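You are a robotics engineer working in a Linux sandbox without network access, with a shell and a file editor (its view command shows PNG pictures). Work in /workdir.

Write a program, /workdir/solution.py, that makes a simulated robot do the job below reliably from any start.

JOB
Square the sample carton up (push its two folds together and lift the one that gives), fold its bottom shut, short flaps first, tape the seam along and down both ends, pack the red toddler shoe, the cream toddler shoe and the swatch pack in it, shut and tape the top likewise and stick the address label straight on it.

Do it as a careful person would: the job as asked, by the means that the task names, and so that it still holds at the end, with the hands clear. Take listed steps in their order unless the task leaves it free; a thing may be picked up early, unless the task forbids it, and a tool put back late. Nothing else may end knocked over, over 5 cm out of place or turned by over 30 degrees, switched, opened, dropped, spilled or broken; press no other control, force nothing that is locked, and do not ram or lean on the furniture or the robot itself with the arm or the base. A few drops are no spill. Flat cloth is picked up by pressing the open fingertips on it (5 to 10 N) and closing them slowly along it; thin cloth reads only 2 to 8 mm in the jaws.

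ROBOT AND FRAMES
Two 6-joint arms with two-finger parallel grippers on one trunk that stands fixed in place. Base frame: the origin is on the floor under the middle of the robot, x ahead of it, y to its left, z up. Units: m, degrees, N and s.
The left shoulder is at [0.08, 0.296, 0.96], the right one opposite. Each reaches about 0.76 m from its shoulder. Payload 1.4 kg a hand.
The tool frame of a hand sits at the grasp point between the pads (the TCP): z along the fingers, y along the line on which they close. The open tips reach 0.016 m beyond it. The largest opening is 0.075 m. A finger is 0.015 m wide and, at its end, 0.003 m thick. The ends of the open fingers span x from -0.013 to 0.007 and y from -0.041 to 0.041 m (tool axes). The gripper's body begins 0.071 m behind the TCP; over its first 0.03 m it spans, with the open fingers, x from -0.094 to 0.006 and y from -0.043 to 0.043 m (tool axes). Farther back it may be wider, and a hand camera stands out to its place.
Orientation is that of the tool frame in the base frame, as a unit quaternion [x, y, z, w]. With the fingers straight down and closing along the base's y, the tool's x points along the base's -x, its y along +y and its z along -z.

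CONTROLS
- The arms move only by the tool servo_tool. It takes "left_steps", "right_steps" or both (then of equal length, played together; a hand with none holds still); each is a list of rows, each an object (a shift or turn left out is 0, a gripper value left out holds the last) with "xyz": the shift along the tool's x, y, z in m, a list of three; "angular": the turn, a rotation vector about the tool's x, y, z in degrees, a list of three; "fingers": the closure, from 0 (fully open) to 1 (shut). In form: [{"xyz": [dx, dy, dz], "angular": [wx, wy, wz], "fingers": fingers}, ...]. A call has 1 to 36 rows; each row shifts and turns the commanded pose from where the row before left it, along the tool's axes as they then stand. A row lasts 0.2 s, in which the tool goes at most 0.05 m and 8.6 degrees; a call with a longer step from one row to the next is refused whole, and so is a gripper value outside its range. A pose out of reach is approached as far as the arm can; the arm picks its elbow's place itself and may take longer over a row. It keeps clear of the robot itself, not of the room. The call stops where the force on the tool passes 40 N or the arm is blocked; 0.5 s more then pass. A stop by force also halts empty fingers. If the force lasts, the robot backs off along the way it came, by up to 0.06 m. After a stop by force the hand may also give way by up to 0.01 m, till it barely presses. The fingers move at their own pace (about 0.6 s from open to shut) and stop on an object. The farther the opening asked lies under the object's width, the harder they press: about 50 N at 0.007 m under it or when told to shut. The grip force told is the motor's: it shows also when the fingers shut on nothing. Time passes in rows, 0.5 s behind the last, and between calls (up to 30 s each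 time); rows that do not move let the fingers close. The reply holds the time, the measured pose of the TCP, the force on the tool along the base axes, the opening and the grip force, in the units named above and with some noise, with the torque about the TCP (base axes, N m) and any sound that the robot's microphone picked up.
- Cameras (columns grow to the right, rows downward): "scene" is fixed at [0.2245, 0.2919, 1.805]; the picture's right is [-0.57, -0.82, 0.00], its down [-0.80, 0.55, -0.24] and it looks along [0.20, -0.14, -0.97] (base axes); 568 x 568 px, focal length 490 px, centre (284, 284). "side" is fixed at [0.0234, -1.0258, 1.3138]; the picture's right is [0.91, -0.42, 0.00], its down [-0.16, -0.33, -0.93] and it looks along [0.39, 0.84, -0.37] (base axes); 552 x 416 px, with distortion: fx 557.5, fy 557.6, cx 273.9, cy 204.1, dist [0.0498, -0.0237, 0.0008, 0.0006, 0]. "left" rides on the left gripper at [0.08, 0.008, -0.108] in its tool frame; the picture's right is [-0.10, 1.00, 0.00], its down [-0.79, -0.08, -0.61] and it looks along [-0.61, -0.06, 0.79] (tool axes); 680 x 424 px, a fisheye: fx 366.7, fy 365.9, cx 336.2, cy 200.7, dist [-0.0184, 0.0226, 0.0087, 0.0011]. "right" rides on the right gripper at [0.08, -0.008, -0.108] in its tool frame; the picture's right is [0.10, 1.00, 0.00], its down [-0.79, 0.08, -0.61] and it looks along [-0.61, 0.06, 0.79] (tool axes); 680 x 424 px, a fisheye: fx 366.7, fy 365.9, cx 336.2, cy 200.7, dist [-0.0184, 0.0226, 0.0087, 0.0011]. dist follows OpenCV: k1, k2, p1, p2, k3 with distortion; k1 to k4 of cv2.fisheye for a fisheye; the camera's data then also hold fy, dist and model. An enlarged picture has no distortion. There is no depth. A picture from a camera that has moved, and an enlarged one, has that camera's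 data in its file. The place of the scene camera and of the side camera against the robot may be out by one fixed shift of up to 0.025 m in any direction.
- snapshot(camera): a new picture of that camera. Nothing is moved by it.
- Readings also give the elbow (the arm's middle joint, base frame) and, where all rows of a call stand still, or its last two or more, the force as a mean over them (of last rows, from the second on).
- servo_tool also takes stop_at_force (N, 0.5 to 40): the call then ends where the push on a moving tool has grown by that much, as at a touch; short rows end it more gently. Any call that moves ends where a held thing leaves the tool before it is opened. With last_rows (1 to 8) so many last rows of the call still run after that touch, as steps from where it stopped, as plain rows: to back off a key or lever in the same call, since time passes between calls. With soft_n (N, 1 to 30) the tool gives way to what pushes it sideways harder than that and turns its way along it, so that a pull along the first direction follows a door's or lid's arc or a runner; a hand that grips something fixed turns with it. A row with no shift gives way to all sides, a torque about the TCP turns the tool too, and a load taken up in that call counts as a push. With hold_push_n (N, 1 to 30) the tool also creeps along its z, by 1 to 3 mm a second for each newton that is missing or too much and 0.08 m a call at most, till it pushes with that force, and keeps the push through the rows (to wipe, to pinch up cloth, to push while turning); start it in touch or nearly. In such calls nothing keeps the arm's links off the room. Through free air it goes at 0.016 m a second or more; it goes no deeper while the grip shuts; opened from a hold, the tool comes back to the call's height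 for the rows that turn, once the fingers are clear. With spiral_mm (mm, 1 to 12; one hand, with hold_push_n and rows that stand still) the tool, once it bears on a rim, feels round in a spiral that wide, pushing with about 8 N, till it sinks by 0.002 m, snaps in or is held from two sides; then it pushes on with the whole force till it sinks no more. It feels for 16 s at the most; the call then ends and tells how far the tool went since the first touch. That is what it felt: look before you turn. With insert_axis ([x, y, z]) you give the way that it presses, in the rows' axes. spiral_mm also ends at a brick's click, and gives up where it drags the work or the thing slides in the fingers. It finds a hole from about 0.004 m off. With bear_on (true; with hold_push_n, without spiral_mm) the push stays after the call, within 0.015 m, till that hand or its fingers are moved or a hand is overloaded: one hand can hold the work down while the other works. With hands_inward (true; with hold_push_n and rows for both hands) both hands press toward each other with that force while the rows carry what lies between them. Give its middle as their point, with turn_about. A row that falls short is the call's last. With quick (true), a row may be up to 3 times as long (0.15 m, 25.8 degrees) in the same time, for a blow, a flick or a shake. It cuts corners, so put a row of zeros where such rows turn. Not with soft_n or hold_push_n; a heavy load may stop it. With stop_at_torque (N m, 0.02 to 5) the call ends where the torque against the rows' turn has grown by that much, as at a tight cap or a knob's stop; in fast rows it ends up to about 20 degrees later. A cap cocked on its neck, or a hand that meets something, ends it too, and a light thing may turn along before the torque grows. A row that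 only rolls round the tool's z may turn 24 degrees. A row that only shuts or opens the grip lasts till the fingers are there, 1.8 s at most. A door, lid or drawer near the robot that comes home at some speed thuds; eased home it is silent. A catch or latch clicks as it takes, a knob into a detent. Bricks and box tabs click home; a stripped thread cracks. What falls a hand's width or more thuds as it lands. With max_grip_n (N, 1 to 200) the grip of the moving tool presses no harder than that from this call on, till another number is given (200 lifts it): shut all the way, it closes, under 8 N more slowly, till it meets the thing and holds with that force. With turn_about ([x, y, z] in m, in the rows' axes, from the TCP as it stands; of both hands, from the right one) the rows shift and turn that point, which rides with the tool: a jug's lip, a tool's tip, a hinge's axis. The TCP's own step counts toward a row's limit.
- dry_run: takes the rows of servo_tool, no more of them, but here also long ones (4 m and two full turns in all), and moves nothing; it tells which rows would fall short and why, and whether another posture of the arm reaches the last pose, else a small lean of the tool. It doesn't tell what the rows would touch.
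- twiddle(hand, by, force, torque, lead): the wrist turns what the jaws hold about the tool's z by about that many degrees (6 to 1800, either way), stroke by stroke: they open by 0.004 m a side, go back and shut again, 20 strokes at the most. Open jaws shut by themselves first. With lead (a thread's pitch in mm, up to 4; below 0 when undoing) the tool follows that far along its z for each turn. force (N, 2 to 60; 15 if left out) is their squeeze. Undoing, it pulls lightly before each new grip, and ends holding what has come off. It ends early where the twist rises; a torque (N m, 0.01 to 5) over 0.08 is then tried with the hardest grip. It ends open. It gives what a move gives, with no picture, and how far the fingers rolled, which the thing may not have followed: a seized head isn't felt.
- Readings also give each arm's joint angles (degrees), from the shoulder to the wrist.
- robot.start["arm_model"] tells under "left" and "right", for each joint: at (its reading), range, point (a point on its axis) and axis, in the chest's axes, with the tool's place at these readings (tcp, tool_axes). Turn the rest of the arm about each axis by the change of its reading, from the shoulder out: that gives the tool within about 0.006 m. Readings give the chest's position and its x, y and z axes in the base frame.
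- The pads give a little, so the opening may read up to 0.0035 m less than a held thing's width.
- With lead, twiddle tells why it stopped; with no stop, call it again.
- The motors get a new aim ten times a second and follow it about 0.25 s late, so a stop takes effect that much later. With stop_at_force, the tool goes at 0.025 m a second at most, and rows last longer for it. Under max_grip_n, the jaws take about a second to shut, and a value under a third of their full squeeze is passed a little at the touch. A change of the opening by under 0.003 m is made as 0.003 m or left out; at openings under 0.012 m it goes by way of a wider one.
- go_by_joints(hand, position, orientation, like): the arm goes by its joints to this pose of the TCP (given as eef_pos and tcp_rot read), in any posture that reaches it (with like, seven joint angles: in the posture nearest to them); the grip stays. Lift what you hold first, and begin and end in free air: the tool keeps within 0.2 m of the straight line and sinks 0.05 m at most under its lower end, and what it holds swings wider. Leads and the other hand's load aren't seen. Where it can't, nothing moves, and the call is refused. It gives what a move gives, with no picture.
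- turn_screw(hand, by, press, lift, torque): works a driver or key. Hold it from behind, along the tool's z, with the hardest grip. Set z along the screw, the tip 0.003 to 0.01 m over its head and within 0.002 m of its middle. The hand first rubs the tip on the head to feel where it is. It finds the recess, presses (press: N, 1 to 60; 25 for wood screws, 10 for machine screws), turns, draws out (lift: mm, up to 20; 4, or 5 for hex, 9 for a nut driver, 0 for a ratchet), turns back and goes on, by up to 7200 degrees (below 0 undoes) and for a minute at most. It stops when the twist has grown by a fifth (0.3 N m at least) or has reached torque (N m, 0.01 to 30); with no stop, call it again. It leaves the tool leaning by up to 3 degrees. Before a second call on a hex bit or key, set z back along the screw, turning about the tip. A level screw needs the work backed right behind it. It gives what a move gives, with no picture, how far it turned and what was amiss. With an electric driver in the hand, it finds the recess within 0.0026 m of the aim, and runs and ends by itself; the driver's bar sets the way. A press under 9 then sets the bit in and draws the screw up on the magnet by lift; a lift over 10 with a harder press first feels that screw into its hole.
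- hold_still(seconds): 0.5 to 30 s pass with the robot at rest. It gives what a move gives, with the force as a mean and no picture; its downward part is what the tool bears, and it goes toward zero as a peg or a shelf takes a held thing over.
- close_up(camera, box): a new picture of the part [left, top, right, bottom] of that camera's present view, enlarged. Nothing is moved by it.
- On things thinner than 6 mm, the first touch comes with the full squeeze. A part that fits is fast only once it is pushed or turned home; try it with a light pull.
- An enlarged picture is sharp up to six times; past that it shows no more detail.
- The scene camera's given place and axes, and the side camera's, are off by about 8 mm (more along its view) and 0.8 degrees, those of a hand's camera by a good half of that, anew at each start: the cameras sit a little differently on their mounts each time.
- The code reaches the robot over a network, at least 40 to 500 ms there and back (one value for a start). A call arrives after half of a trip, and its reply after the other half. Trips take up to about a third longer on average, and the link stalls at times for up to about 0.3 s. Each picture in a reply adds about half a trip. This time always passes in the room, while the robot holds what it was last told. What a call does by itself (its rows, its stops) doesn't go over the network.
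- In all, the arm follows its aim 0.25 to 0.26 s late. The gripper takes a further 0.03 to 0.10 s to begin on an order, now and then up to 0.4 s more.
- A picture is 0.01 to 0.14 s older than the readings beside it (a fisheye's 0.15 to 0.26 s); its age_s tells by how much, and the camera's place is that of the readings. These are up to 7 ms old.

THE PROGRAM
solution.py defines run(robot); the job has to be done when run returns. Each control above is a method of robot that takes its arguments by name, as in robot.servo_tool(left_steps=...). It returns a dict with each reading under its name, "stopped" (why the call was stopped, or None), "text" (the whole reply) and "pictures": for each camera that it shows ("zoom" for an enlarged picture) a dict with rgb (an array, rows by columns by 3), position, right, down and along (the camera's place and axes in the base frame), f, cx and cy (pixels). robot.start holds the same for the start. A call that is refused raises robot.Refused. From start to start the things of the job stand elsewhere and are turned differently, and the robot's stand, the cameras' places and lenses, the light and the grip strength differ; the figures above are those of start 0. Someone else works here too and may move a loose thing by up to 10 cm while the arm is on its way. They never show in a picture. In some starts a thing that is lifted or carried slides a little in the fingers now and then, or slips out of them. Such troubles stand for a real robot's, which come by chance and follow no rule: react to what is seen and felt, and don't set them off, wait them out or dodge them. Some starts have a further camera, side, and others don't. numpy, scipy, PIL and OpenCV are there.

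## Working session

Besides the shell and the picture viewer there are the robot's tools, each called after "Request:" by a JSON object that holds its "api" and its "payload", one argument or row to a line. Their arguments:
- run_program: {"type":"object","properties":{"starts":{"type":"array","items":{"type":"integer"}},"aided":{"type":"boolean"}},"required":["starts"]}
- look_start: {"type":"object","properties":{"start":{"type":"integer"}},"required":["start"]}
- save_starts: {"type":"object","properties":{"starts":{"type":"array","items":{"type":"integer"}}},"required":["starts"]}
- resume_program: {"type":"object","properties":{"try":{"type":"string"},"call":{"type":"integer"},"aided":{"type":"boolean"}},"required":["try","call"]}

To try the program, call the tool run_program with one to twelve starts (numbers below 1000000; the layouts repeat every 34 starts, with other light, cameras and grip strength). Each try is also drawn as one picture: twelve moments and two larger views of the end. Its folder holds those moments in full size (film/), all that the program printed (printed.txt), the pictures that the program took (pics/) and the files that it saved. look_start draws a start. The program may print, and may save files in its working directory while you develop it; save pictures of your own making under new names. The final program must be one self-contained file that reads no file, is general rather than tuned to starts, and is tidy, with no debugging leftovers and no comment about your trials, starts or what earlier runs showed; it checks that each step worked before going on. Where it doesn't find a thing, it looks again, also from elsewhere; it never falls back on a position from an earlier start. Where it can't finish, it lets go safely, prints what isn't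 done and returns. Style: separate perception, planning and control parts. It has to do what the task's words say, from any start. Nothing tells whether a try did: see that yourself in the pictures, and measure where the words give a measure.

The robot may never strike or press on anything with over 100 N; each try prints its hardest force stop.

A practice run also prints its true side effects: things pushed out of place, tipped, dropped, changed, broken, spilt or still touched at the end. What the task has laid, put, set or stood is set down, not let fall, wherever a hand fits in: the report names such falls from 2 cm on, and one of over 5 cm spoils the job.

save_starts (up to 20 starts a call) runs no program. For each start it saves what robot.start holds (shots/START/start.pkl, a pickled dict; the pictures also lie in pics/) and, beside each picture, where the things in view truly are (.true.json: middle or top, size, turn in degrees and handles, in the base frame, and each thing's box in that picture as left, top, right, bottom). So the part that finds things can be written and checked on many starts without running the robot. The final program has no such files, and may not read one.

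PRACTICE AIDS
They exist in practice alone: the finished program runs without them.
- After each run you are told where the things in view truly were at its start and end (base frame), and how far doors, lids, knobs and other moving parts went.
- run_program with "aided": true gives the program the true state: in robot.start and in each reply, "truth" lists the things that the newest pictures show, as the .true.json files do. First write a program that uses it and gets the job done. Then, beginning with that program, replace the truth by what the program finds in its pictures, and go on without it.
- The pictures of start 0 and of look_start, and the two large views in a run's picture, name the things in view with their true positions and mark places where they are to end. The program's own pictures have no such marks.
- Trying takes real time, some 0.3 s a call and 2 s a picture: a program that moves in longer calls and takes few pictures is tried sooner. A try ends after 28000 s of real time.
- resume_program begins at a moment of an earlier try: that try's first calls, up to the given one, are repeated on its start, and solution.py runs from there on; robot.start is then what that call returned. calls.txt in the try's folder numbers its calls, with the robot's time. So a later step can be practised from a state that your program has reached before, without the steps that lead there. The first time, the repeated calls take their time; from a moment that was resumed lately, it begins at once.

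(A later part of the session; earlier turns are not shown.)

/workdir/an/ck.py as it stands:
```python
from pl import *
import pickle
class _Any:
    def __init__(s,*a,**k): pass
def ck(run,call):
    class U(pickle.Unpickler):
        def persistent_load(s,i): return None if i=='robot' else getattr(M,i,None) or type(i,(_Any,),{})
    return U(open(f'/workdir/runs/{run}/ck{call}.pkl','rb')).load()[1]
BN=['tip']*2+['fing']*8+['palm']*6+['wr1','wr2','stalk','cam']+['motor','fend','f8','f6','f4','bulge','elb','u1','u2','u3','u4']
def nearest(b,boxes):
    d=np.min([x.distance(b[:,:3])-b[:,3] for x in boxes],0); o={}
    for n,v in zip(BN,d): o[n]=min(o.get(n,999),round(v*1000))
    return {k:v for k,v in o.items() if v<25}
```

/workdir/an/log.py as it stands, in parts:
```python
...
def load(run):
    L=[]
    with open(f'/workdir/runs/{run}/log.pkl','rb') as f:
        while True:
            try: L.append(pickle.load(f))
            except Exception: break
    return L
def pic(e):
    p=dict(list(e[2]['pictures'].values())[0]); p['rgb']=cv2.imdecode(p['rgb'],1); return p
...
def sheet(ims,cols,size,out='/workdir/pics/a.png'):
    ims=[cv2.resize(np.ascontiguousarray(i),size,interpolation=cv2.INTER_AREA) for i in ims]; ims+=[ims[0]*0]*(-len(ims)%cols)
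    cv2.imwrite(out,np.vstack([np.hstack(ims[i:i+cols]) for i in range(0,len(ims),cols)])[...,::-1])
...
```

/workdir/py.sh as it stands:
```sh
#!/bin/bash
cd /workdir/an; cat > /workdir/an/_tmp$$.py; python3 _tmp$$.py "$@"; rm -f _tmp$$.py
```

View /workdir/pics/a.png

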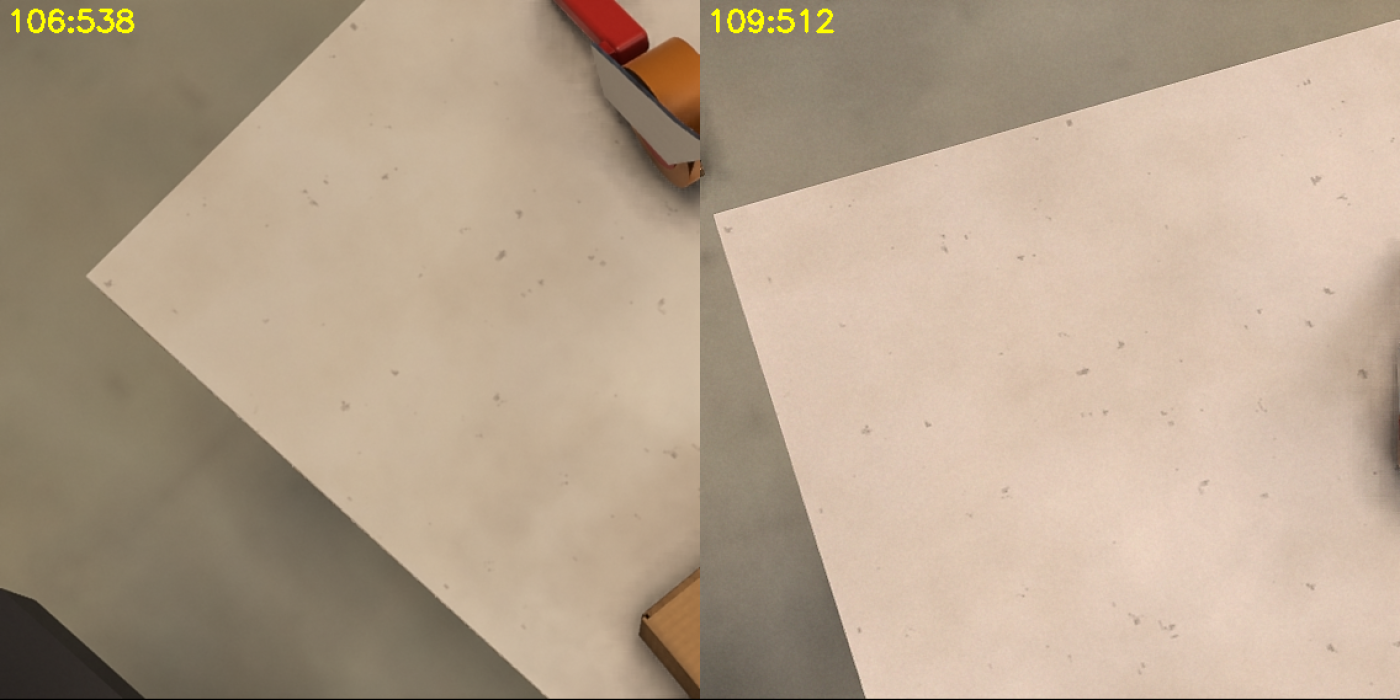

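```bash
cd /workdir && ./py.sh <<'E'
from log import *
ims=[]
for run in ('064_start106','064_start109','064_start110'):
    L=load(run); last=None
    for i,e in enumerate(L):
        for t in e[2].get('truth') or []:
            if 'gun' in t['name']:
                s=(t['centre'],t['yaw'],t['tilt'],t.get('handles'),t['foot_top_z'])
                if last is None: print(run,'first',i,s)
                last=(i,s)
    print('   last',last)
    p=pic(L[-1]); im=p['rgb']; ims.append(im)
    for t in L[0][2]['truth']:
        if 'carton' not in t['name']: print('     ',t['name'],t.get('centre'),t.get('size'),t.get('yaw'))
sheet(ims,3,(568,568))
E
```

```text
064_start106 first 21 ([0.587, 0.207, 0.769], 4.0, 0, [[0.495, 0.183, 0.769]], [0.74, 0.798])
   last (824, ([0.803, 0.347, 0.789], -107.0, 90, [[0.831, 0.437, 0.772]], [0.676, 0.903]))
      toddler shoe [0.532, 0.359, 0.762] [0.141, 0.05, 0.044] -160.0
      toddler shoe [0.543, 0.508, 0.763] [0.141, 0.05, 0.045] 174.0
      swatch pack [0.674, 0.367, 0.752] [0.075, 0.046, 0.025] -167.0
      address label [0.589, -0.348, 0.815] [0.076, 0.114, 0.0] -106.0
064_start109 first 3 ([0.495, 0.226, 0.769], 16.0, 0, [[0.409, 0.183, 0.769]], [0.74, 0.798])
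   last (822, ([0.779, 0.278, 0.789], -110.0, 90, [[0.811, 0.366, 0.772]], [0.676, 0.903]))
      toddler shoe [0.395, 0.512, 0.762] [0.141, 0.05, 0.044] -162.0
      toddler shoe [0.423, 0.388, 0.763] [0.141, 0.05, 0.045] -142.0
      swatch pack [0.622, 0.432, 0.752] [0.075, 0.046, 0.025] -39.0
      address label [0.586, -0.396, 0.815] [0.076, 0.114, 0.0] -77.0
064_start110 first 0 ([0.4, 0.231, 0.769], 9.0, 0, [[0.311, 0.199, 0.769]], [0.74, 0.798])
   last (175, ([0.511, 0.128, 0.951], -117.0, 90, [[0.554, 0.212, 0.96]], [0.849, 1.053]))
      toddler shoe [0.318, 0.348, 0.762] [0.141, 0.05, 0.044] 1.0
      toddler shoe [0.535, 0.468, 0.763] [0.141, 0.05, 0.045] -95.0
      swatch pack [0.447, 0.458, 0.752] [0.075, 0.046, 0.025] -164.0
      address label [0.345, -0.347, 0.815] [0.076, 0.114, 0.0] -91.0
      label feeder [0.371, -0.347, 0.777] [0.12, 0.118, 0.075] -91.0
      red tape gun [0.4, 0.231, 0.769] [0.307, 0.125, 0.058] 9.0
```

View /workdir/pics/a.png

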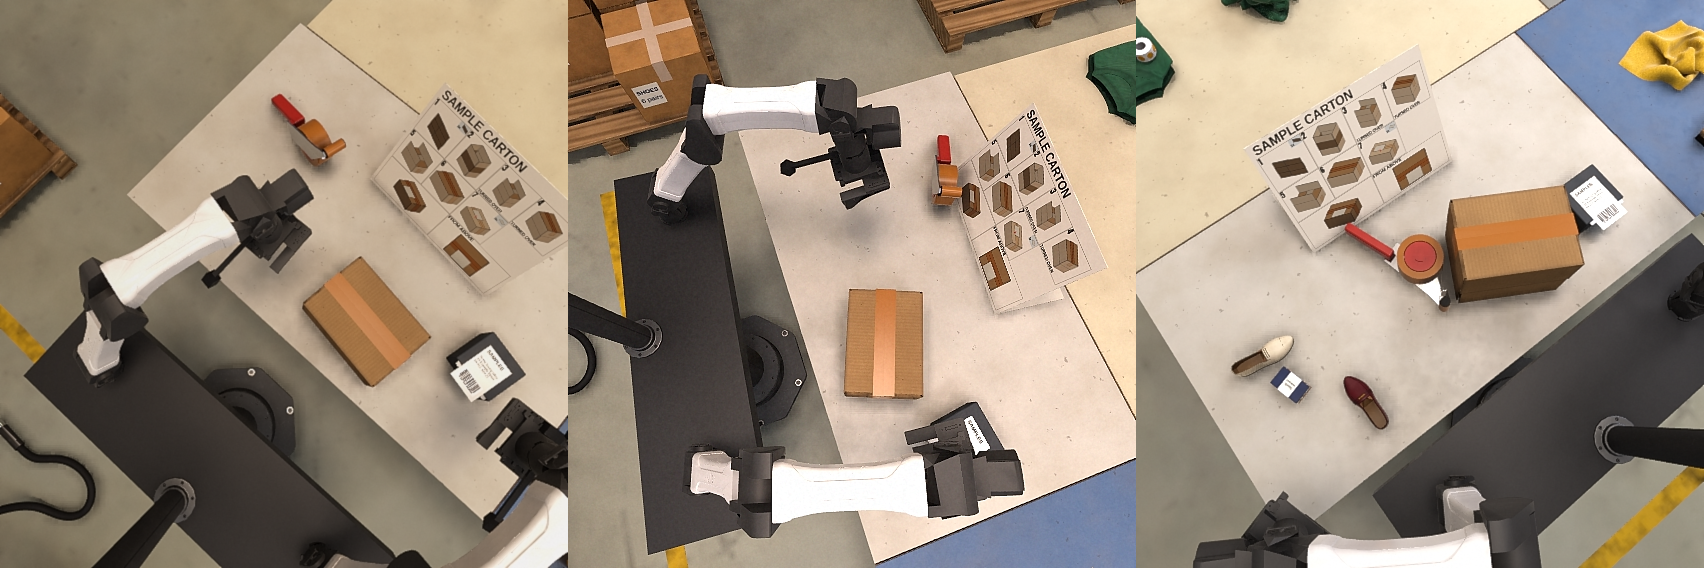

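```bash
cd /workdir && ./py.sh <<'E'
from log import *
for run,cs in (('064_start106',range(526,533)),('064_start109',range(501,507)),('064_start110',range(174,179))):
    L=load(run)
    for i in cs:
        e=L[i]; r=e[2]
        g=[(t['centre'],t['yaw'],t['tilt']) for t in r.get('truth') or [] if 'gun' in t['name']]
        print(run[-3:],i,e[0],len(e[1].get('left_steps',[])),r.get('time'),np.round(r.get('left_eef_pos'),3),r.get('left_grip_width'),r.get('stopped'),g)
    print(L[cs[-3]][2]['text'][:300])
E
cat an/slips.py | head -30
```

```text
106 526 servo_tool 5 1333.8 [0.564 0.232 0.874] 0.0217 None [([0.553, 0.178, 0.868], -100.0, 89)]
106 527 servo_tool 4 1335.2 [0.56  0.238 0.87 ] 0.0217 None [([0.548, 0.18, 0.863], -100.0, 88)]
106 528 servo_tool 12 1338.1 [0.587 0.367 0.888] 0.0217 None [([0.575, 0.308, 0.887], -99.0, 91)]
106 529 servo_tool 6 1339.9 [0.587 0.358 0.947] 0.0217 None [([0.574, 0.302, 0.948], -99.0, 90)]
106 530 servo_tool 32 1344.7 [0.59  0.261 0.923] 0.0 stopped in row 18 (left hand): the held thing left the tool; the commanded pose is now the measured one []
106 531 servo_tool 23 1349.9 [0.542 0.28  0.99 ] 0.008 None []
106 532 servo_tool 32 1356.9 [0.174 0.521 1.029] 0.0 None []
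time: 1344.7
left_eef_pos: [0.5897, 0.2612, 0.9226]
left_tcp_rot: [0.384, 0.774, 0.027, 0.503]
left_contact_force: [-0.6, -0.2, -0.6]
left_wrist_torque: [0.01, 0.01, 0.0]
left_grip_width: 0.0
left_gripper_force: 44.2
left_joint angles: [1.3, 23.2, 0.0, 110.6, -12.4, 70.9, -40.7]
left_elbow: [0.1841,
109 501 servo_tool 4 1421.2 [0.551 0.163 0.876] 0.0217 None [([0.55, 0.108, 0.849], -108.0, 84)]
109 502 servo_tool 12 1424.4 [0.592 0.291 0.906] 0.0217 None [([0.594, 0.235, 0.887], -106.0, 90)]
109 503 servo_tool 6 1426.3 [0.591 0.282 0.962] 0.0217 None [([0.592, 0.227, 0.943], -106.0, 89)]
109 504 servo_tool 32 1430.2 [0.561 0.244 1.051] 0.0 stopped in row 12 (left hand): the held thing left the tool; the commanded pose is now the measured one []
109 505 servo_tool 23 1435.8 [0.511 0.272 1.111] 0.0079 None []
109 506 servo_tool 32 1443.0 [0.183 0.534 1.034] 0.0 None []
time: 1430.2
left_eef_pos: [0.5607, 0.2442, 1.0512]
left_tcp_rot: [0.505, 0.61, 0.109, 0.6]
left_contact_force: [-0.2, 0.9, -0.8]
left_wrist_torque: [0.03, -0.04, -0.01]
left_grip_width: 0.0
left_gripper_force: 42.3
left_joint angles: [1.6, 4.4, 0.0, 118.0, -15.8, 63.2, -57.6]
left_elbow: [0.1, 0.29
110 174 servo_tool 5 476.1 [0.55  0.177 0.934] 0.0218 None [([0.512, 0.127, 0.948], -118.0, 90)]
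110 175 servo_tool 4 477.5 [0.549 0.18  0.938] 0.0218 None [([0.511, 0.128, 0.951], -117.0, 90)]
110 176 servo_tool 12 480.9 [0.602 0.265 0.965] 0.0 stopped in row 10 (left hand): the held thing left the tool; the commanded pose is now the measured one []
110 177 servo_tool 22 486.1 [0.563 0.312 1.007] 0.008 None []
110 178 servo_tool 32 493.2 [0.18  0.509 1.025] 0.0 None []
time: 480.9
left_eef_pos: [0.6016, 0.2654, 0.9653]
left_tcp_rot: [0.708, 0.166, 0.287, 0.624]
left_contact_force: [-0.3, 0.2, 0.4]
left_wrist_torque: [-0.01, 0.01, 0.0]
left_grip_width: 0.0
left_gripper_force: 39.4
left_joint angles: [-9.9, 37.0, 0.0, 117.6, -57.6, 28.2, -107.8]
left_elbow: [0.2359,
from ck import *
import glob,re
def one(run):
    L=load(run); c0=L[0][1]['call']; o=[]; tr={l.split()[0]:l.split()[2] for l in open(f'/workdir/runs/{run}/trace.txt') if re.match(r' *\d+ +\d+s ',l)}; w=0; n=0
    for i,(k,kw,r) in enumerate(L):
        if 'left_grip_width' not in r: continue
        if 'left hand): the held thing left' in (r.get('stopped') or '') and .017<w<.025:
            g=next((names(e[2].get('truth')).get('red tape gun') for e in L[i+1:i+9] if 'red tape gun' in names(e[2].get('truth'))),None)
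            prev=next(tr[str(j+c0)] for j in range(i-1,0,-1) if str(j+c0) in tr)
            o.append('%s:%s:%d after %s row %s/%d %s'%(run[1:3],run[9:],i+c0,prev[-12:],re.search(r'row (\d+)',r['stopped'])[1],len(kw['left_steps']),g and '%s y%d t%d'%(g['centre'],g['yaw'],g['tilt'])))
        w=r['left_grip_width']
    return o
from multiprocessing import Pool
for o in Pool(2).map(one,[d.split('/')[-2] for d in sorted(glob.glob(f'/workdir/runs/{sys.argv[1]}_start*/see.pkl'))]):
    for l in o: print(l)
```

```bash
cd /workdir && grep -n "^def \|^class " src/c_planning.py; sed -n '/^def gun_grip\|^def gun_phases/,/^def plan_pack/p' src/c_planning.py | head -220
```

```text
25:def arm_balls(hand, joints, opening, load=NO_BALLS):
40:def balls_at(hand, aims):
45:def gap_to_boxes(balls, boxes):
49:def gap_between(first, second):
54:def gap_to_robot_and_table(balls):
61:class Bench:
83:class Stroke:
128:def tune(build, place, bench, movable=False, but=(), **ranges):
151:def cheapest(strokes):
155:def best_place(plan, carton, bench):
171:def find_route(hand, start, goal, opening, load, boxes, other):
207:def aim_of(hand, joints, like):
212:def aside(hand, swing):
217:def hand_axes(place, hand, pitch=0.0, lean=0.0, roll=0.0):
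223:def both(aim, *keys, hands=tuple(SIDE)):
227:def of_hand(hand, left, right):
233:def line_of_sight(distance):
237:def plan_peek(spot, bench, work):
248:def plan_sight(flat, bench, pitch, lean, roll):
265:def plan_drag(flat, bench, goal):
286:def plan_square(flat, bench, movable=False):
350:def plan_stand(carton, bench, goal):
385:def plan_tip(carton, bench, goal, movable=False):
414:def plan_shift(carton, bench, goal):
450:def turning_spot(liked, bench):
468:def plan_bend(carton, bench):
486:def plan_short_flaps(carton, bench, bend, backing=None, movable=False):
509:def long_flap_aim(carton, hand, pitch, lean, along, angle, force, gap=0.006, radius=0.065):
518:def plan_long_flaps(carton, bench, movable=False):
533:def second_flap_stroke(carton, left_pitch, right_pitch, left_lean, right_lean):
557:def plan_second_flap(carton, bench, movable=False):
561:def astride_aim(carton, hand, lean, along, angle, press=0.0, hold=0.0, gap=0.0, back=0.0):
576:def plan_straddle(carton, bench, movable=False):
607:class Hold:
634:def gun_aim(tilt, point, axes, of=ZERO, borne=1.0, **more):
639:def gun_phases(gun, tilt):
646:def room_for_gun(gun, bench, carton):
652:def plan_lay_gun(carton, bench, home, movable=False):
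678:def plan_right_gun(carton, bench, home, movable=False):
706:def tape_phases(carton, tilt, top_angle, leg_angle, lean, along):
738:def plan_tape(carton, bench, movable=False):
752:def plan_pack(carton, bench, name, spot, heelward, movable=False):
792:def plan_label(carton, bench, bite, movable=False):
def gun_phases(gun, tilt):
    def aim(up, borne=0.0, opening=0.055):
        return gun_aim(tilt, gun.middle + UP * up, gun.axes, borne=borne, opening=opening)

    return {'reach': {'left': [aim(0.1), aim(0.05)]}, 'grasp': {'left': [aim(0)]}, 'lift': {'left': [aim(0.014, 1, 0), aim(0.07, 1, 0)]}}


def room_for_gun(gun, bench, carton):
    outline = edge_points(gun.boxes(), 2)
    return [min(box.distance(outline).min() for box in bench.boxes('gun') + carton.boxes()),
            gun.centre[0] - np.polyval(bench.edge, gun.centre[1]) - 0.08]


def plan_lay_gun(carton, bench, home, movable=False):
    """A gun that has come to stand is rolled onto its proper side, close to its home."""
    gun = bench.things['gun']

    def build(carton, flip, tilt, lean, roll, goal_x, goal_y, goal_turn):
        after = home.moved(goal_x, goal_y, goal_turn)

        def aim(gun, roll, height, borne=0.0, opening=0.0, back=0.0):
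            axes = yaw(gun.heading) @ turn(AHEAD, -roll) @ turn(LEFTWARD, -tilt) @ yaw(flip) @ np.diag([-1.0, 1, -1])
            return Aim(gun.spot(-0.082, 0, TABLE + height) - axes[:, 2] * back, axes, opening, at=ZERO,
                       weight=Gun.WEIGHT * borne, weight_at=axes.T @ gun.along * 0.1)

        phases = {'reach': [aim(gun, lean, 0.024, 0, 0.062, back) for back in (0.11, 0.05)],
                  'grasp': [aim(gun, lean, 0.024, 0, 0.062)],
                  'lift': [aim(gun, lean, 0.04, 1), aim(gun, lean, 0.09, 1)],
                  'over': [aim(after, roll, 0.1, 1)],
                  'lay': [aim(after, roll, 0.045, 1), aim(after, roll, 0.036)],
                  'go': [aim(after, roll, 0.036, 0, 0.055, back) for back in (0, 0.09)]}
        return Stroke({name: {'left': path} for name, path in phases.items()}, carton.boxes(), 0, result=after,
                      load=np.array([(*phases['over'][0].weight_at * share, 0.06) for share in (1, 2)]),
                      gaps=[*room_for_gun(after, bench, carton), *gap_to_boxes(balls_at('left', phases['grasp']), gun.boxes()[1:]) + 0.006])

    return cheapest(tune(partial(build, flip=flip), carton, bench, movable, ['gun'], tilt=(0, 30, 50), lean=(-15, 0, 15, 2),
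                         roll=(45, 60, 65), **NEAR_HOME) for flip in (0, 180))


def plan_right_gun(carton, bench, home, movable=False):
    """A fallen gun is drawn up by its handle's end, swivelling in the jaws, and laid down on its proper side close to its home."""
    gun, tail, length = bench.things['gun'], np.array([-0.122, Gun.HANDLE[1], -0.002]), 0.275

    def build(carton, flip, first, raised, landing, last, ahead, goal_x, goal_y, goal_turn):
        after, other_flip = home.moved(goal_x, goal_y, goal_turn), flip + 180 * isinstance(gun, OverturnedGun)

        def aim(gun, flip, tilt, ahead, up, borne=0.0, opening=0.0):
            axes = yaw(gun.heading) @ turn(LEFTWARD, -tilt) @ yaw(flip) @ np.diag([-1.0, 1, -1])
            return Aim(gun.middle + gun.axes @ tail + gun.along * ahead + UP * up, axes, opening, at=ZERO, weight=Gun.WEIGHT * borne)

        upright = length - Gun.MID_HEIGHT
        phases = {'reach': [aim(gun, flip, first, 0, up, 0, 0.055) for up in (0.1, 0.05)],
                  'grasp': [aim(gun, flip, first, 0, 0, 0, 0.055)],
                  'lift': [aim(gun, flip, first, 0, 0.03, 0.5), aim(gun, flip, raised, ahead, upright + 0.02, 1)],
                  'over': [aim(after, other_flip, landing, 0.15, upright + 0.02, 1)],
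                  'lay': [aim(after, other_flip, landing + (last - landing) * share, ahead, up, 0.4) for share, ahead, up in (
                      (0, 0.15, upright - 0.005), (0.2, 0.09, upright - 0.012), (0.4, 0.02, upright - 0.035), (1, 0, 0.02), (1, 0, 0))],
                  'go': [aim(after, other_flip, last, 0, up, 0, 0.055) for up in (0, 0.1)]}
        load = [(*phases['over'][0].axes.T @ -UP * depth, radius) for depth, radius in ((0.15, 0.07), (0.24, 0.04))]
        return Stroke({name: {'left': path} for name, path in phases.items()}, carton.boxes(), 0, load=np.array(load), result=after,
                      gaps=room_for_gun(after, bench, carton))

    tilts = {name: (-45, 10, 45) for name in ('first', 'raised', 'landing', 'last')}
    return cheapest(tune(partial(build, flip=flip), carton, bench, movable, ['gun'], ahead=(0, 0.12, 0.2), **tilts, **NEAR_HOME)
                    for flip in (0, 180))


def tape_phases(carton, tilt, top_angle, leg_angle, lean, along):
    """The right hand holds the flaps down; the roller runs from past the seam's middle to the left end and down the wall."""
    out = -carton.along

    def holder(up, opening, force, against=0):
        return Aim(carton.spot(along, 0, carton.top + up), hand_axes(carton, 'right', 0, lean, 90), opening, out * against - UP * force)

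    def roller(run, up, angle, push=ZERO):
        c, s = cos_sin(angle)
        head, side = -UP * c - out * s, UP * s - out * c
        point = carton.spot(-run, SEAM_SWAY if run < LENGTH / 2 else LEG_SWAY, carton.top + up)
        return gun_aim(tilt, point, np.column_stack([head, side, np.cross(head, side)]), Gun.ROLLER, push=push)

    radius = Gun.ROLLER_RADIUS
    wall = LENGTH / 2 + BOARD + radius
    return {'come': {'right': [holder(0.09, FULL_OPENING, 0), holder(0.055, FULL_OPENING, 0)]},
            'hold': {'right': [holder(0.03, FULL_OPENING, 0), holder(0.015, 0.064, 7), holder(0.002, 0.056, 15)]},
            'over': {'left': [roller(0.03, 0.07, top_angle + 4), roller(-0.02, 0.035, top_angle)]},
            'press': {'left': [roller(-0.02, radius, top_angle), roller(-0.02, radius, top_angle, -UP * 10)]},
            'seam': {'left': [roller(0.045, radius, top_angle, -UP * 10)]},
            'end': {'left': [roller(0.119, radius, top_angle, -UP * 10)]},
            'round': {'left': [roller(0.119, radius + 0.002, top_angle), roller(wall + 0.024, radius + 0.002, leg_angle),
                               roller(wall + 0.024, -0.003, leg_angle)]},
            'lean': {'left': [roller(wall, -0.003, leg_angle, -out * force) for force in (0, 8)],
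                     'right': [holder(0.002, 0.056, 15), holder(0.002, 0.056, 17, 5)]},
            'leg': {'left': [roller(wall, -depth, leg_angle, -out * 8) for depth in (0.016, 0.03, 0.044, 0.057)]},
            'ease': {'left': [roller(wall, -0.057, leg_angle)], 'right': [holder(0.002, 0.056, 15)]},
            'cut': {'left': [roller(wall + 0.02, -0.057, leg_angle), roller(0.26, -0.04, leg_angle + 6)]},
            'go': {'left': [roller(0.25, 0.03, leg_angle + 8)]},
            'release': {'right': [holder(0.002, 0.056, 0), holder(0.05, 0.056, 0)]}}


def plan_tape(carton, bench, movable=False):
    """Its result is the fingers' tilt on the gun, and the maker of the taping phases for any tilt."""
    def build(carton, tilt, **values):
        maker = partial(tape_phases, carton, **values)
        *taping, release = maker(tilt).items()
        phases = dict([*taping, *gun_phases(bench.things['gun'], tilt).items(), release])
        return Stroke(phases, replace(carton, upper=SHUT).boxes(), load=Hold.at(GUN_GRIP, tilt).balls(GUN_BALLS), result=(tilt, maker))

    return tune(build, carton, bench, movable, ['gun'], tilt=(18, 21, 38, 2), top_angle=(42, 62, 76), leg_angle=(45, 62, 76),
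                lean=(20, 38, 48), along=(0.07, 0.085, 0.1))


# --- Packing ---

def plan_pack(carton, bench, name, spot, heelward, movable=False):
```

```bash
cd /workdir/an && time python3 slips.py '0[56][0-9]' 2>&1 | tail -40
```

```text
51:70:730 after .let_go.tape row 32/32 [0.574, 0.144, 0.769] y47 t0
51:73:490 after take.GRASP row 22/22 [0.506, 0.089, 0.769] y18 t0
51:73:578 after OUND.RELEASE row 25/36 None
55:70:465 after strip.END.GO row 15/32 None
60:86:507 after lay_strip.GO row 32/32 [0.506, 0.051, 0.786] y10 t90
60:94:503 after settle.grasp row 16/18 [0.456, 0.112, 0.769] y5 t0
60:94:539 after lay_strip.GO row 35/36 [0.378, 0.024, 0.769] y-23 t0
60:96:421 after ft_half.LIFT row 9/32 [0.459, 0.205, 0.769] y-7 t0
64:105:436 after grasp.GRASP row 18/18 [0.435, 0.129, 0.769] y21 t0
64:106:530 after lay_strip.GO row 18/32 None
64:109:504 after lay_strip.GO row 12/32 None
64:110:176 after y_strip.EASE row 10/12 None
real	0m4.400s
user	0m4.857s
sys	0m2.225s
```

```bash
cd /workdir && sed -n 1,232p src/c_planning.py
```

```text
# ======================================================================================================
# PLANNING
# ======================================================================================================

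# --- Room for the arms ---

FINGER_BALLS = np.array([(x, side * y, z, radius) for x, y, z, radius in (
    (-0.003, 0, 0.008, 0.005), (0, 0.002, -0.02, 0.006), (-0.035, 0.003, -0.02, 0.006),
    (-0.002, 0.008, -0.055, 0.01), (-0.065, 0.008, -0.055, 0.01)) for side in (1, -1)])
HAND_BALLS = np.array([(x, y, -0.087, 0.016) for x in (-0.08, -0.044, -0.008) for y in (-0.029, 0.029)]
                      + [(-0.044, 0, -0.13, 0.033), (-0.044, 0, -0.17, 0.04), (0.04, 0, -0.122, 0.012), (0.092, 0, -0.124, 0.024)])
LINK_RADII = (0.038, 0.048, 0.042, 0.04, 0.044, 0.075, 0.05, 0.05, 0.045, 0.042, 0.042)
NO_BALLS = np.zeros((0, 4))
TRUNK = Box(np.array([0, 0, 0.66]), EYE, (0.165, 0.435, 0.205))
MAST = Box(np.array([-0.06, 0, 1.3]), EYE, (0.056, 0.056, 0.5))
ROUND_TRUNK = replace(TRUNK, half=(0.185, 0.45, 0.225))
SHOULDERS = np.array([(0.08, 0.3 * side, z, 0.064) for side in (1, -1) for z in (0.88, 0.92, 0.96)])
UNSEEN_THINGS = Box(np.array([0.55, 0, TABLE]), EYE, (0.35, 0.7, 0.08))
WORK_DEPTH = 0.42
JOINT_MARGIN, CLEARANCE = 7, 0.014
FINGERS_DOWN = np.array([[0, -1, 0], [-1, 0, 0], [0, 0, -1.0]])


def arm_balls(hand, joints, opening, load=NO_BALLS):
    """Balls (x, y, z, radius) round an arm, from its fingertips to its shoulder, and round what it holds."""
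    tcp, axes, elbow, forearm_end = forward(hand, joints)
    local = np.vstack([FINGER_BALLS, HAND_BALLS, load])
    spread = np.r_[np.resize((0.5, -0.5), len(FINGER_BALLS)), np.zeros(len(local) - len(FINGER_BALLS))][:, None] * LEFTWARD
    tool = tcp[..., None, :] + (local[:, :3] + np.asarray(opening)[..., None, None] * spread) @ np.swapaxes(axes, -1, -2)
    wrist, swing = tcp - axes @ WRIST_TO_TCP, turn(UP, -SIDE[hand] * np.asarray(joints)[..., 0])[..., 1]
    links = [wrist + np.cross(wrist - forearm_end, swing) * 0.73]
    links += [elbow + (forearm_end - elbow) * share + np.cross(forearm_end - elbow, swing) * bulge
              for share, bulge in ((1, 0), (0.8, 0.03), (0.6, 0.06), (0.4, 0.07), (0.19, 0.11), (0, 0))]
    links += [elbow + (arm_base(hand) - elbow) * share for share in (0.25, 0.5, 0.75, 1)]
    centres = np.concatenate([tool, np.stack(links, -2)], -2)
    return np.concatenate([centres, np.broadcast_to(np.r_[local[:, 3], LINK_RADII], centres.shape[:-1])[..., None]], -1)


def balls_at(hand, aims):
    joints, _ = inverse(hand, np.array([aim.tcp for aim in aims]), np.array([aim.axes for aim in aims]))
    return arm_balls(hand, joints, [aim.opening for aim in aims])


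def gap_to_boxes(balls, boxes):
    return np.min([(box.distance(balls[..., :3]) - balls[..., 3]).min(-1) for box in boxes] + [np.ones(balls.shape[:-2])], axis=0)


def gap_between(first, second):
    apart = np.linalg.norm(first[..., :, None, :3] - second[..., None, :, :3], axis=-1)
    return (apart - first[..., :, None, 3] - second[..., None, :, 3]).min((-1, -2), initial=1)


def gap_to_robot_and_table(balls):
    outer = balls[..., len(FINGER_BALLS):-9, :]
    return np.min([(outer[..., 2] - outer[..., 3]).min(-1) - TABLE, gap_to_boxes(balls[..., :-9, :], [TRUNK]), gap_to_boxes(balls, [MAST]),
                   gap_between(balls[..., :-8, :], SHOULDERS), gap_between(balls[..., :-9, :], balls[..., -4:, :]) - 0.015], axis=0)


@dataclass
class Bench:
    """What stands on the table, and the table's front edge as (slope, offset)."""
    edge: tuple
    things: dict

    def boxes(self, *but):
        slope, offset = self.edge
        back = Placed(np.array([offset, 0, TABLE]), -heading_of((1, slope))).block((WORK_DEPTH, 1), (-0.3, 0.1), 0, 0.15)
        return [back] + [box for name, thing in self.things.items() if name not in but for box in thing.boxes()]

    def room_for(self, carton):
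        """How far the carton keeps from the other things, and its footing from the table's edge."""
        flat = isinstance(carton, FlatCarton)
        length, width = (carton.HALF, HEIGHT / 2) if flat else (LENGTH / 2, HEIGHT / 2 if carton.lying else WIDTH / 2)
        footing = carton.block((-length, length), (-width, width), 0, 0).corners()
        width += FLAP * (flat or carton.lying)
        outline = edge_points([carton.block((-length, length), (-width, width), 0.02, 0.02)])
        beyond = footing[:, 0] - np.polyval(self.edge, footing[:, 1])
        return [beyond.min(), min(box.distance(outline).min() for box in self.boxes()) + (0.006 if flat else -0.01)]


@dataclass
class Stroke:
    """The phases of a piece of work, each with the hands' paths.

    All of a hand but its first `bare` balls keeps off the boxes of the `work`, with a margin that is smaller by `snug`.
    """
    phases: dict
    work: list = ()
    bare: int = len(FINGER_BALLS)
    snug: float = 0.0
    load: np.ndarray = field(default_factory=NO_BALLS.copy)
    gaps: list = ()
    result: object = None
    place: object = None
    strain: float = 0.0
    cost: float = 0.0

    @property
    def sound(self):
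        return self.strain < 0.8

    def tracks(self):
        """Each hand's aims through all phases, in step."""
        tracks = {hand: [] for paths in self.phases.values() for hand in paths}
        for paths in self.phases.values():
            count = max(len(path) for path in paths.values())
            for hand, track in tracks.items():
                path = paths.get(hand) or track[-1:] or next(later[hand][:1] for later in self.phases.values() if hand in later)
                track += path + path[-1:] * (count - len(path))
        return tracks

    def strains(self, boxes):
        """For each aim and each limit: 0 while the margin is kept, 1 at the limit."""
        slacks, gaps, arms = [], [self.gaps], []
        for hand, track in self.tracks().items():
            joints, slack = inverse(hand, np.array([aim.tcp for aim in track]), np.array([aim.axes for aim in track]))
            balls = arm_balls(hand, joints, [aim.opening for aim in track], self.load if hand == 'left' else NO_BALLS)
            own = np.concatenate([balls[:, :len(FINGER_BALLS) + len(HAND_BALLS)], balls[:, -len(LINK_RADII):]], axis=1)
            slacks.append(slack)
            gaps += [gap_to_boxes(own, boxes), gap_to_boxes(own[:, self.bare:], self.work) + self.snug, gap_to_robot_and_table(own)]
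            arms.append(balls)
        if len(arms) == 2:
            gaps.append(gap_between(*arms) - 0.004)
        return np.concatenate([1 - np.concatenate(slacks) / JOINT_MARGIN, 1 - np.concatenate(gaps) / CLEARANCE]).clip(0)


def tune(build, place, bench, movable=False, but=(), **ranges):
    """The stroke build(place, **values) that best keeps its margins.

    Each range is (low, liked, high) or (low, liked, high, weight). With `movable`, the place is sought too.
    """
    if movable:
        ranges.update(dx=(-0.15, 0, 0.15), dy=(-0.15, 0, 0.15), turned=(-50, 0, 50))
    low, liked, high, weight = np.array([(*span, 1)[:4] for span in ranges.values()], float).T
    boxes = bench.boxes(*but)

    def stroke_for(x):
        values = dict(zip(ranges, low + x * (high - low)))
        spot = place.moved(values.pop('dx'), values.pop('dy'), values.pop('turned')) if movable else place
        stroke = build(spot, **values)
        return replace(stroke, place=spot, gaps=[*stroke.gaps, *(bench.room_for(spot) if movable else ())])

    start = np.clip((liked - low) / (high - low), 0.005, 0.995)
    best = least_squares(lambda x: np.r_[stroke_for(x).strains(boxes), weight * (x - start)], start,
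                         bounds=(0, 1), max_nfev=22, ftol=0.01, xtol=0.002)
    stroke = stroke_for(best.x)
    return replace(stroke, strain=stroke.strains(boxes).max(), cost=best.cost)


def cheapest(strokes):
    return min(strokes, key=lambda stroke: stroke.cost)


def best_place(plan, carton, bench):
    """Where the carton should stand for a plan and can be brought to, with the stroke that goes with it."""
    def rated(heading, ahead=0.0):
        stroke = plan(carton.moved(ahead, 0, wrap(heading - carton.heading)), bench, movable=True)
        way = np.r_[(stroke.place.centre - carton.centre)[:2], stroke.place.heading - carton.heading]
        rooms = np.array([bench.room_for(carton.moved(*way * share))[1] for share in np.linspace(0, 1, 7)])
        squeeze = max(min(rooms[0], CLEARANCE) - rooms.min(), 0) / CLEARANCE
        return replace(stroke, cost=stroke.cost + np.sum((way / (0.3, 0.3, 70)) ** 2) + 3 * squeeze ** 2)

    best = cheapest(map(rated, (np.clip(carton.heading, -100, -80), -115, -62)))
    for ahead, heading in itertools.product((0.02, -0.03), (-80, -103, -70)):
        if best.strain > 0.6:
            best = cheapest([best, rated(heading, ahead)])
    return best


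def find_route(hand, start, goal, opening, load, boxes, other):
    """A way in joint angles that keeps off the boxes and the other arm's balls, and by how much it fails to."""
    shares = np.linspace(0, 1, 31)
    blend = np.array([np.interp(shares, (0, 1 / 3, 2 / 3, 1), row) for row in np.eye(4)]).T
    reach = np.array([1, 1, 0.8, 0.6, 0.5, 0.4])

    def gaps(joints):
        balls = arm_balls(hand, joints, opening, load)
        return np.min([gap_to_boxes(balls[..., :-4, :], boxes), gap_between(balls, other), gap_to_robot_and_table(balls),
                       balls[..., 0, 2] - TABLE, np.linalg.norm((balls[..., -10, :3] - arm_base(hand))[..., :2], axis=-1) - 0.08], axis=0)

    ends = gaps(np.array([start, goal])) - 0.002

    def rate(knots):
        ways = blend @ knots
        away = [np.linalg.norm((ways - end) * reach, axis=-1) for end in (start, goal)]
        found, tcps = gaps(ways), forward(hand, ways)[0]
        lack = (np.minimum(np.minimum(ends[0] + away[0] / 1500, ends[1] + away[1] / 1500), 0.025) - found).clip(0)
        length = np.linalg.norm(np.diff(knots, axis=1) * reach, axis=(1, 2)) + 200 * np.linalg.norm(np.diff(tcps, axis=1), axis=-1).sum(-1)
        return (lack * (1000 + 3e5 * lack)).sum(-1) + length, lack.max(-1), (min(0.004, *ends) - found.min(-1)).clip(0)

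    random = np.random.default_rng(0)
    straight = np.linspace(start, goal, 4)
    tcps, axes, _, _ = forward(hand, straight)
    tries = np.repeat(straight[None], 7, axis=0)
    tries[1:, 1:3] = [inverse(hand, np.linspace(tcps[0], tcps[3], 4) + UP * lift, axes)[0][1:3] for lift in np.linspace(0, 0.2, 6)]
    for spread in (12, 25, 40, 12, 40, 25, 12, 6, 25, 12, 6, 3, 0):
        tries[1:, 1:3] = tries[1:, 1:3].clip(JOINT_LOW + (30, 50, 5, 5, 5, 5), JOINT_HIGH - (60, 5, 5, 5, 5, 5))
        costs, lacks, fails = rate(tries)
        best = costs.argmin()
        if lacks[best] < 0.004 and len(tries) == 7 or not spread:
            return blend @ tries[best], fails[best]
        tries = straight + (tries[best] - straight) * np.r_[1, random.uniform(0.6, 1.1, 29)][:, None, None]
        tries[1:, 1:3] += spread * (random.normal(size=(29, 1, 6)) + random.normal(size=(29, 2, 6)) / 2) * random.uniform(size=(29, 1, 6))


def aim_of(hand, joints, like):
    tcp, axes, _, _ = forward(hand, joints)
    return replace(like, point=tcp + axes @ like.at, axes=axes)


def aside(hand, swing):
    """The hand drawn back beside its shoulder, swung outward by so much."""
    return aim_of(hand, np.array([-swing, -8, 100, 76, 90, -40]), Aim(ZERO, EYE))


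def hand_axes(place, hand, pitch=0.0, lean=0.0, roll=0.0):
    """Fingers down at the work: pitched away from the robot, the hand leant to its own side, its camera rolled outward."""
    side = SIDE[hand]
    return place.axes @ turn(AHEAD, pitch) @ turn(LEFTWARD, -side * lean) @ yaw(-side * roll) @ FINGERS_DOWN


def both(aim, *keys, hands=tuple(SIDE)):
    return {hand: [aim(hand, *key) for key in keys] for hand in hands}


def of_hand(hand, left, right):
    return left if hand == 'left' else right


# --- Looking with the hands ---
```

```bash
cd /workdir && ./py.sh <<'E'
from log import *
for s in (104,105,106,107,109,110):
    L=load('064_start%d'%s); o=[]
    prev=False
    for i,e in enumerate(L):
        r=e[2]
        if 'left_grip_width' not in r: continue
        h=.019<r['left_grip_width']<.024 and r['left_gripper_force']>20
        if h and not prev: o.append([i,[]])
        if h: o[-1][1].append(r['left_gripper_force'])
        prev=h
    print(s,[(i,len(f),round(min(f)),round(max(f))) for i,f in o])
E
cat src/d_control.py | sed -n 1,150p
```

```text
104 [(144, 24, 58, 59), (211, 35, 58, 58), (439, 40, 58, 59), (513, 24, 58, 58)]
105 [(147, 23, 56, 58), (211, 21, 56, 58), (434, 2, 57, 57), (451, 24, 56, 58), (508, 24, 57, 57)]
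106 [(122, 25, 56, 58), (187, 25, 56, 58), (232, 23, 56, 58), (447, 23, 57, 57), (511, 19, 57, 57)]
107 [(113, 24, 58, 58), (177, 23, 58, 59), (386, 21, 57, 59), (446, 20, 58, 58)]
109 [(133, 22, 55, 56), (198, 21, 54, 55), (420, 25, 54, 56), (486, 18, 54, 55)]
110 [(104, 24, 57, 58), (159, 17, 57, 58)]

# ======================================================================================================
# CONTROL
# ======================================================================================================

JOINT_FRICTION = np.array([0.33, 0.9, 0.85, 0.85, 0.8, 0.85])
JOINT_STIFFNESS = np.radians([80, 80, 80, 10, 10, 10.0])
ROWS_PER_CALL, ROW_SHIFT, ROW_TURN = 36, 0.049, 8.5
SLIGHT_LACK = 0.022


class Blocked(Trouble):
    """A move ended before its last row."""


class Arms:
    """Drives the soft arms: each command leads its aim by what joint friction, pushes and loads take away."""

    def __init__(self, robot):
        self.robot = robot
        self.reading = robot.start
        self.heard = ''
        self.error = {hand: (np.zeros(6), ZERO) for hand in SIDE}
        self.command, self.doubt, self.sense, self.aim = {}, {}, {}, {}
        for hand in SIDE:
            self.aim[hand] = Aim(ZERO, EYE, self.opening(hand))
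            self._restart(hand)

    def read_pose(self, hand):
        return np.array(self.reading[hand + '_eef_pos']), Rotation.from_quat(self.reading[hand + '_tcp_rot']).as_matrix()

    def pose(self, hand):
        """Pose of the tool, with the measured error of the readings taken out."""
        offsets, shift = self.error[hand]
        tcp, axes, _, _ = forward(hand, self.joints(hand) + offsets)
        return tcp + shift, axes

    def point(self, hand):
        """Where the aimed point of the tool has got to."""
        tcp, axes = self.pose(hand)
        return tcp + axes @ self.aim[hand].at

    def lag(self, hand):
        return self.aim[hand].point - self.point(hand)

    def joints(self, hand):
        return np.delete(self.reading[hand + '_joint angles'], 2)

    def true_joints(self, hand):
        """The joint angles with which a flawless arm would have the tool's pose."""
        return inverse(hand, *self.pose(hand))[0]

    def correct(self, error):
        """Takes up each arm's measured joint offsets and shift."""
        self.error = error
        for hand in SIDE:
            tcp, axes = self.pose(hand)
            self.aim[hand] = Aim(tcp, axes, self.aim[hand].opening, at=ZERO)

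    def opening(self, hand):
        return self.reading[hand + '_grip_width']

    def wait(self, seconds):
        self.reading = self.robot.hold_still(seconds=seconds)

    def grip(self, hand, opening, force=200):
        self.aim[hand] = replace(self.aim[hand], opening=opening)
        self.reading = self.robot.servo_tool(**{hand + '_steps': [{'fingers': 1 - opening / FULL_OPENING}]}, max_grip_n=force)
        self.doubt[hand] += 9 * ('out of reach' in self.reading['text'])

    def settle(self, *hands):
        """Takes out what free hands still lack of their aims."""
        for _ in range(2):
            late = [hand for hand in hands if np.linalg.norm(self.lag(hand)) > 0.0025]
            for hand in late:
                self.doubt[hand] += 3
            if late:
                self.move({hand: [self.aim[hand]] for hand in late})

    def where(self, hand):
        """The aim at which the hand would rest where it is."""
        return replace(self.aim[hand], point=self.point(hand), axes=self.pose(hand)[1], push=ZERO)

    def work(self, paths, step=0.012, swing=5):
        """Moves hands that are in touch with something."""
        self.move(paths, step, swing, free=False)

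    def move(self, paths, step=0.03, swing=7, free=True):
        """Takes the hands through their lists of aims in step with each other."""
        self.heard = ''
        for _ in range(4):
            paths = self._play(self._sample(paths, step, swing), free)
            if not paths:
                return
        raise Blocked('the fingers keep catching')

    def _play(self, fine, free):
        """Gives the aims that remain if the robot stops because open fingers have lost touch with the work."""
        leads = {hand: self._lead(hand, aims, free) for hand, aims in fine.items()}
        poses = {hand: list(zip(*forward(hand, lead[0])[:2], [aim.opening for aim in fine[hand]])) for hand, lead in leads.items()}
        goals = [dict(zip(poses, together)) for together in zip(*poses.values())]
        done = 0
        while done <= len(goals):
            rows = list(itertools.islice(self._rows(goals + goals[-1:], done), ROWS_PER_CALL))
            played, lost = self._send([row for _, row in rows])
            done = (math.floor if played == ROWS_PER_CALL else math.ceil)(rows[played - 1][0])
            if lost and not fine.get(lost, [self.aim[lost]])[-1].opening:
                raise Blocked('what the fingers held has left them')
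            if lost:
                return {hand: aims[min(done, len(aims)) - 1:] for hand, aims in fine.items()}
        for hand, (commands, expected, sense) in leads.items():
            self.aim[hand], self.sense[hand] = fine[hand][-1], sense
            self.doubt[hand] += 0.25
            if free and np.allclose(self.command[hand][0], poses[hand][-1][0]):
                self._reckon(hand, *forward(hand, commands[-1] + self.joints(hand) - expected)[:2])
        return None

    def _reckon(self, hand, tcp, axes):
        """Draws the command, which is known only as a sum of rows, toward the one that the readings point to."""
        old_tcp, old_axes = self.command[hand]
        off = max(np.linalg.norm(tcp - old_tcp) / 0.02, angle_between(old_axes, axes) / 6)
        doubt = self.doubt[hand] + 3 * (off > 0.5)
        trust = doubt / (doubt + 1) / max(off, 1)
        self.command[hand], self.doubt[hand] = (old_tcp + (tcp - old_tcp) * trust, slerp(old_axes, axes, trust)), doubt * (1 - trust)

    def _rows(self, goals, first):
        """Poses no more than a row apart, each with the number of goals that are reached by then."""
        last = dict(self.command)
        for index in range(first, len(goals)):
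            legs = {hand: (*last[hand][:2], *pose) for hand, pose in goals[index].items()}
            count = math.ceil(max(max(np.linalg.norm(p1 - p0) / ROW_SHIFT, angle_between(r0, r1) / ROW_TURN, 1)
                                  for p0, r0, p1, r1, _ in legs.values()))
            for share in np.arange(1, count + 1) / count:
                yield index + share, {hand: (p0 + (p1 - p0) * share, slerp(r0, r1, share), opening)
                                      for hand, (p0, r0, p1, r1, opening) in legs.items()}
            last = goals[index]

    def _send(self, rows):
        """One call. Tells how many rows were played, for a row that falls short is the last, and which hand lost its hold."""
        before, steps = [self.command] + rows, {hand + '_steps': [] for hand in rows[0]}
        for last, row in zip(before, rows):
            for hand, (tcp, axes, opening) in row.items():
                back = last[hand][1].T
                steps[hand + '_steps'].append({'xyz': (back @ (tcp - last[hand][0])).tolist(), 'angular': rotvec(back @ axes).tolist(),
                                               'fingers': float(np.clip(1 - opening / FULL_OPENING, 0, 1))})
        self.reading = self.robot.servo_tool(**steps)
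        text, reason = self.reading['text'], self.reading['stopped']
        self.heard += ' '.join(line for line in text.splitlines() if 'heard' in line)
        if reason:
            for hand in SIDE:
```

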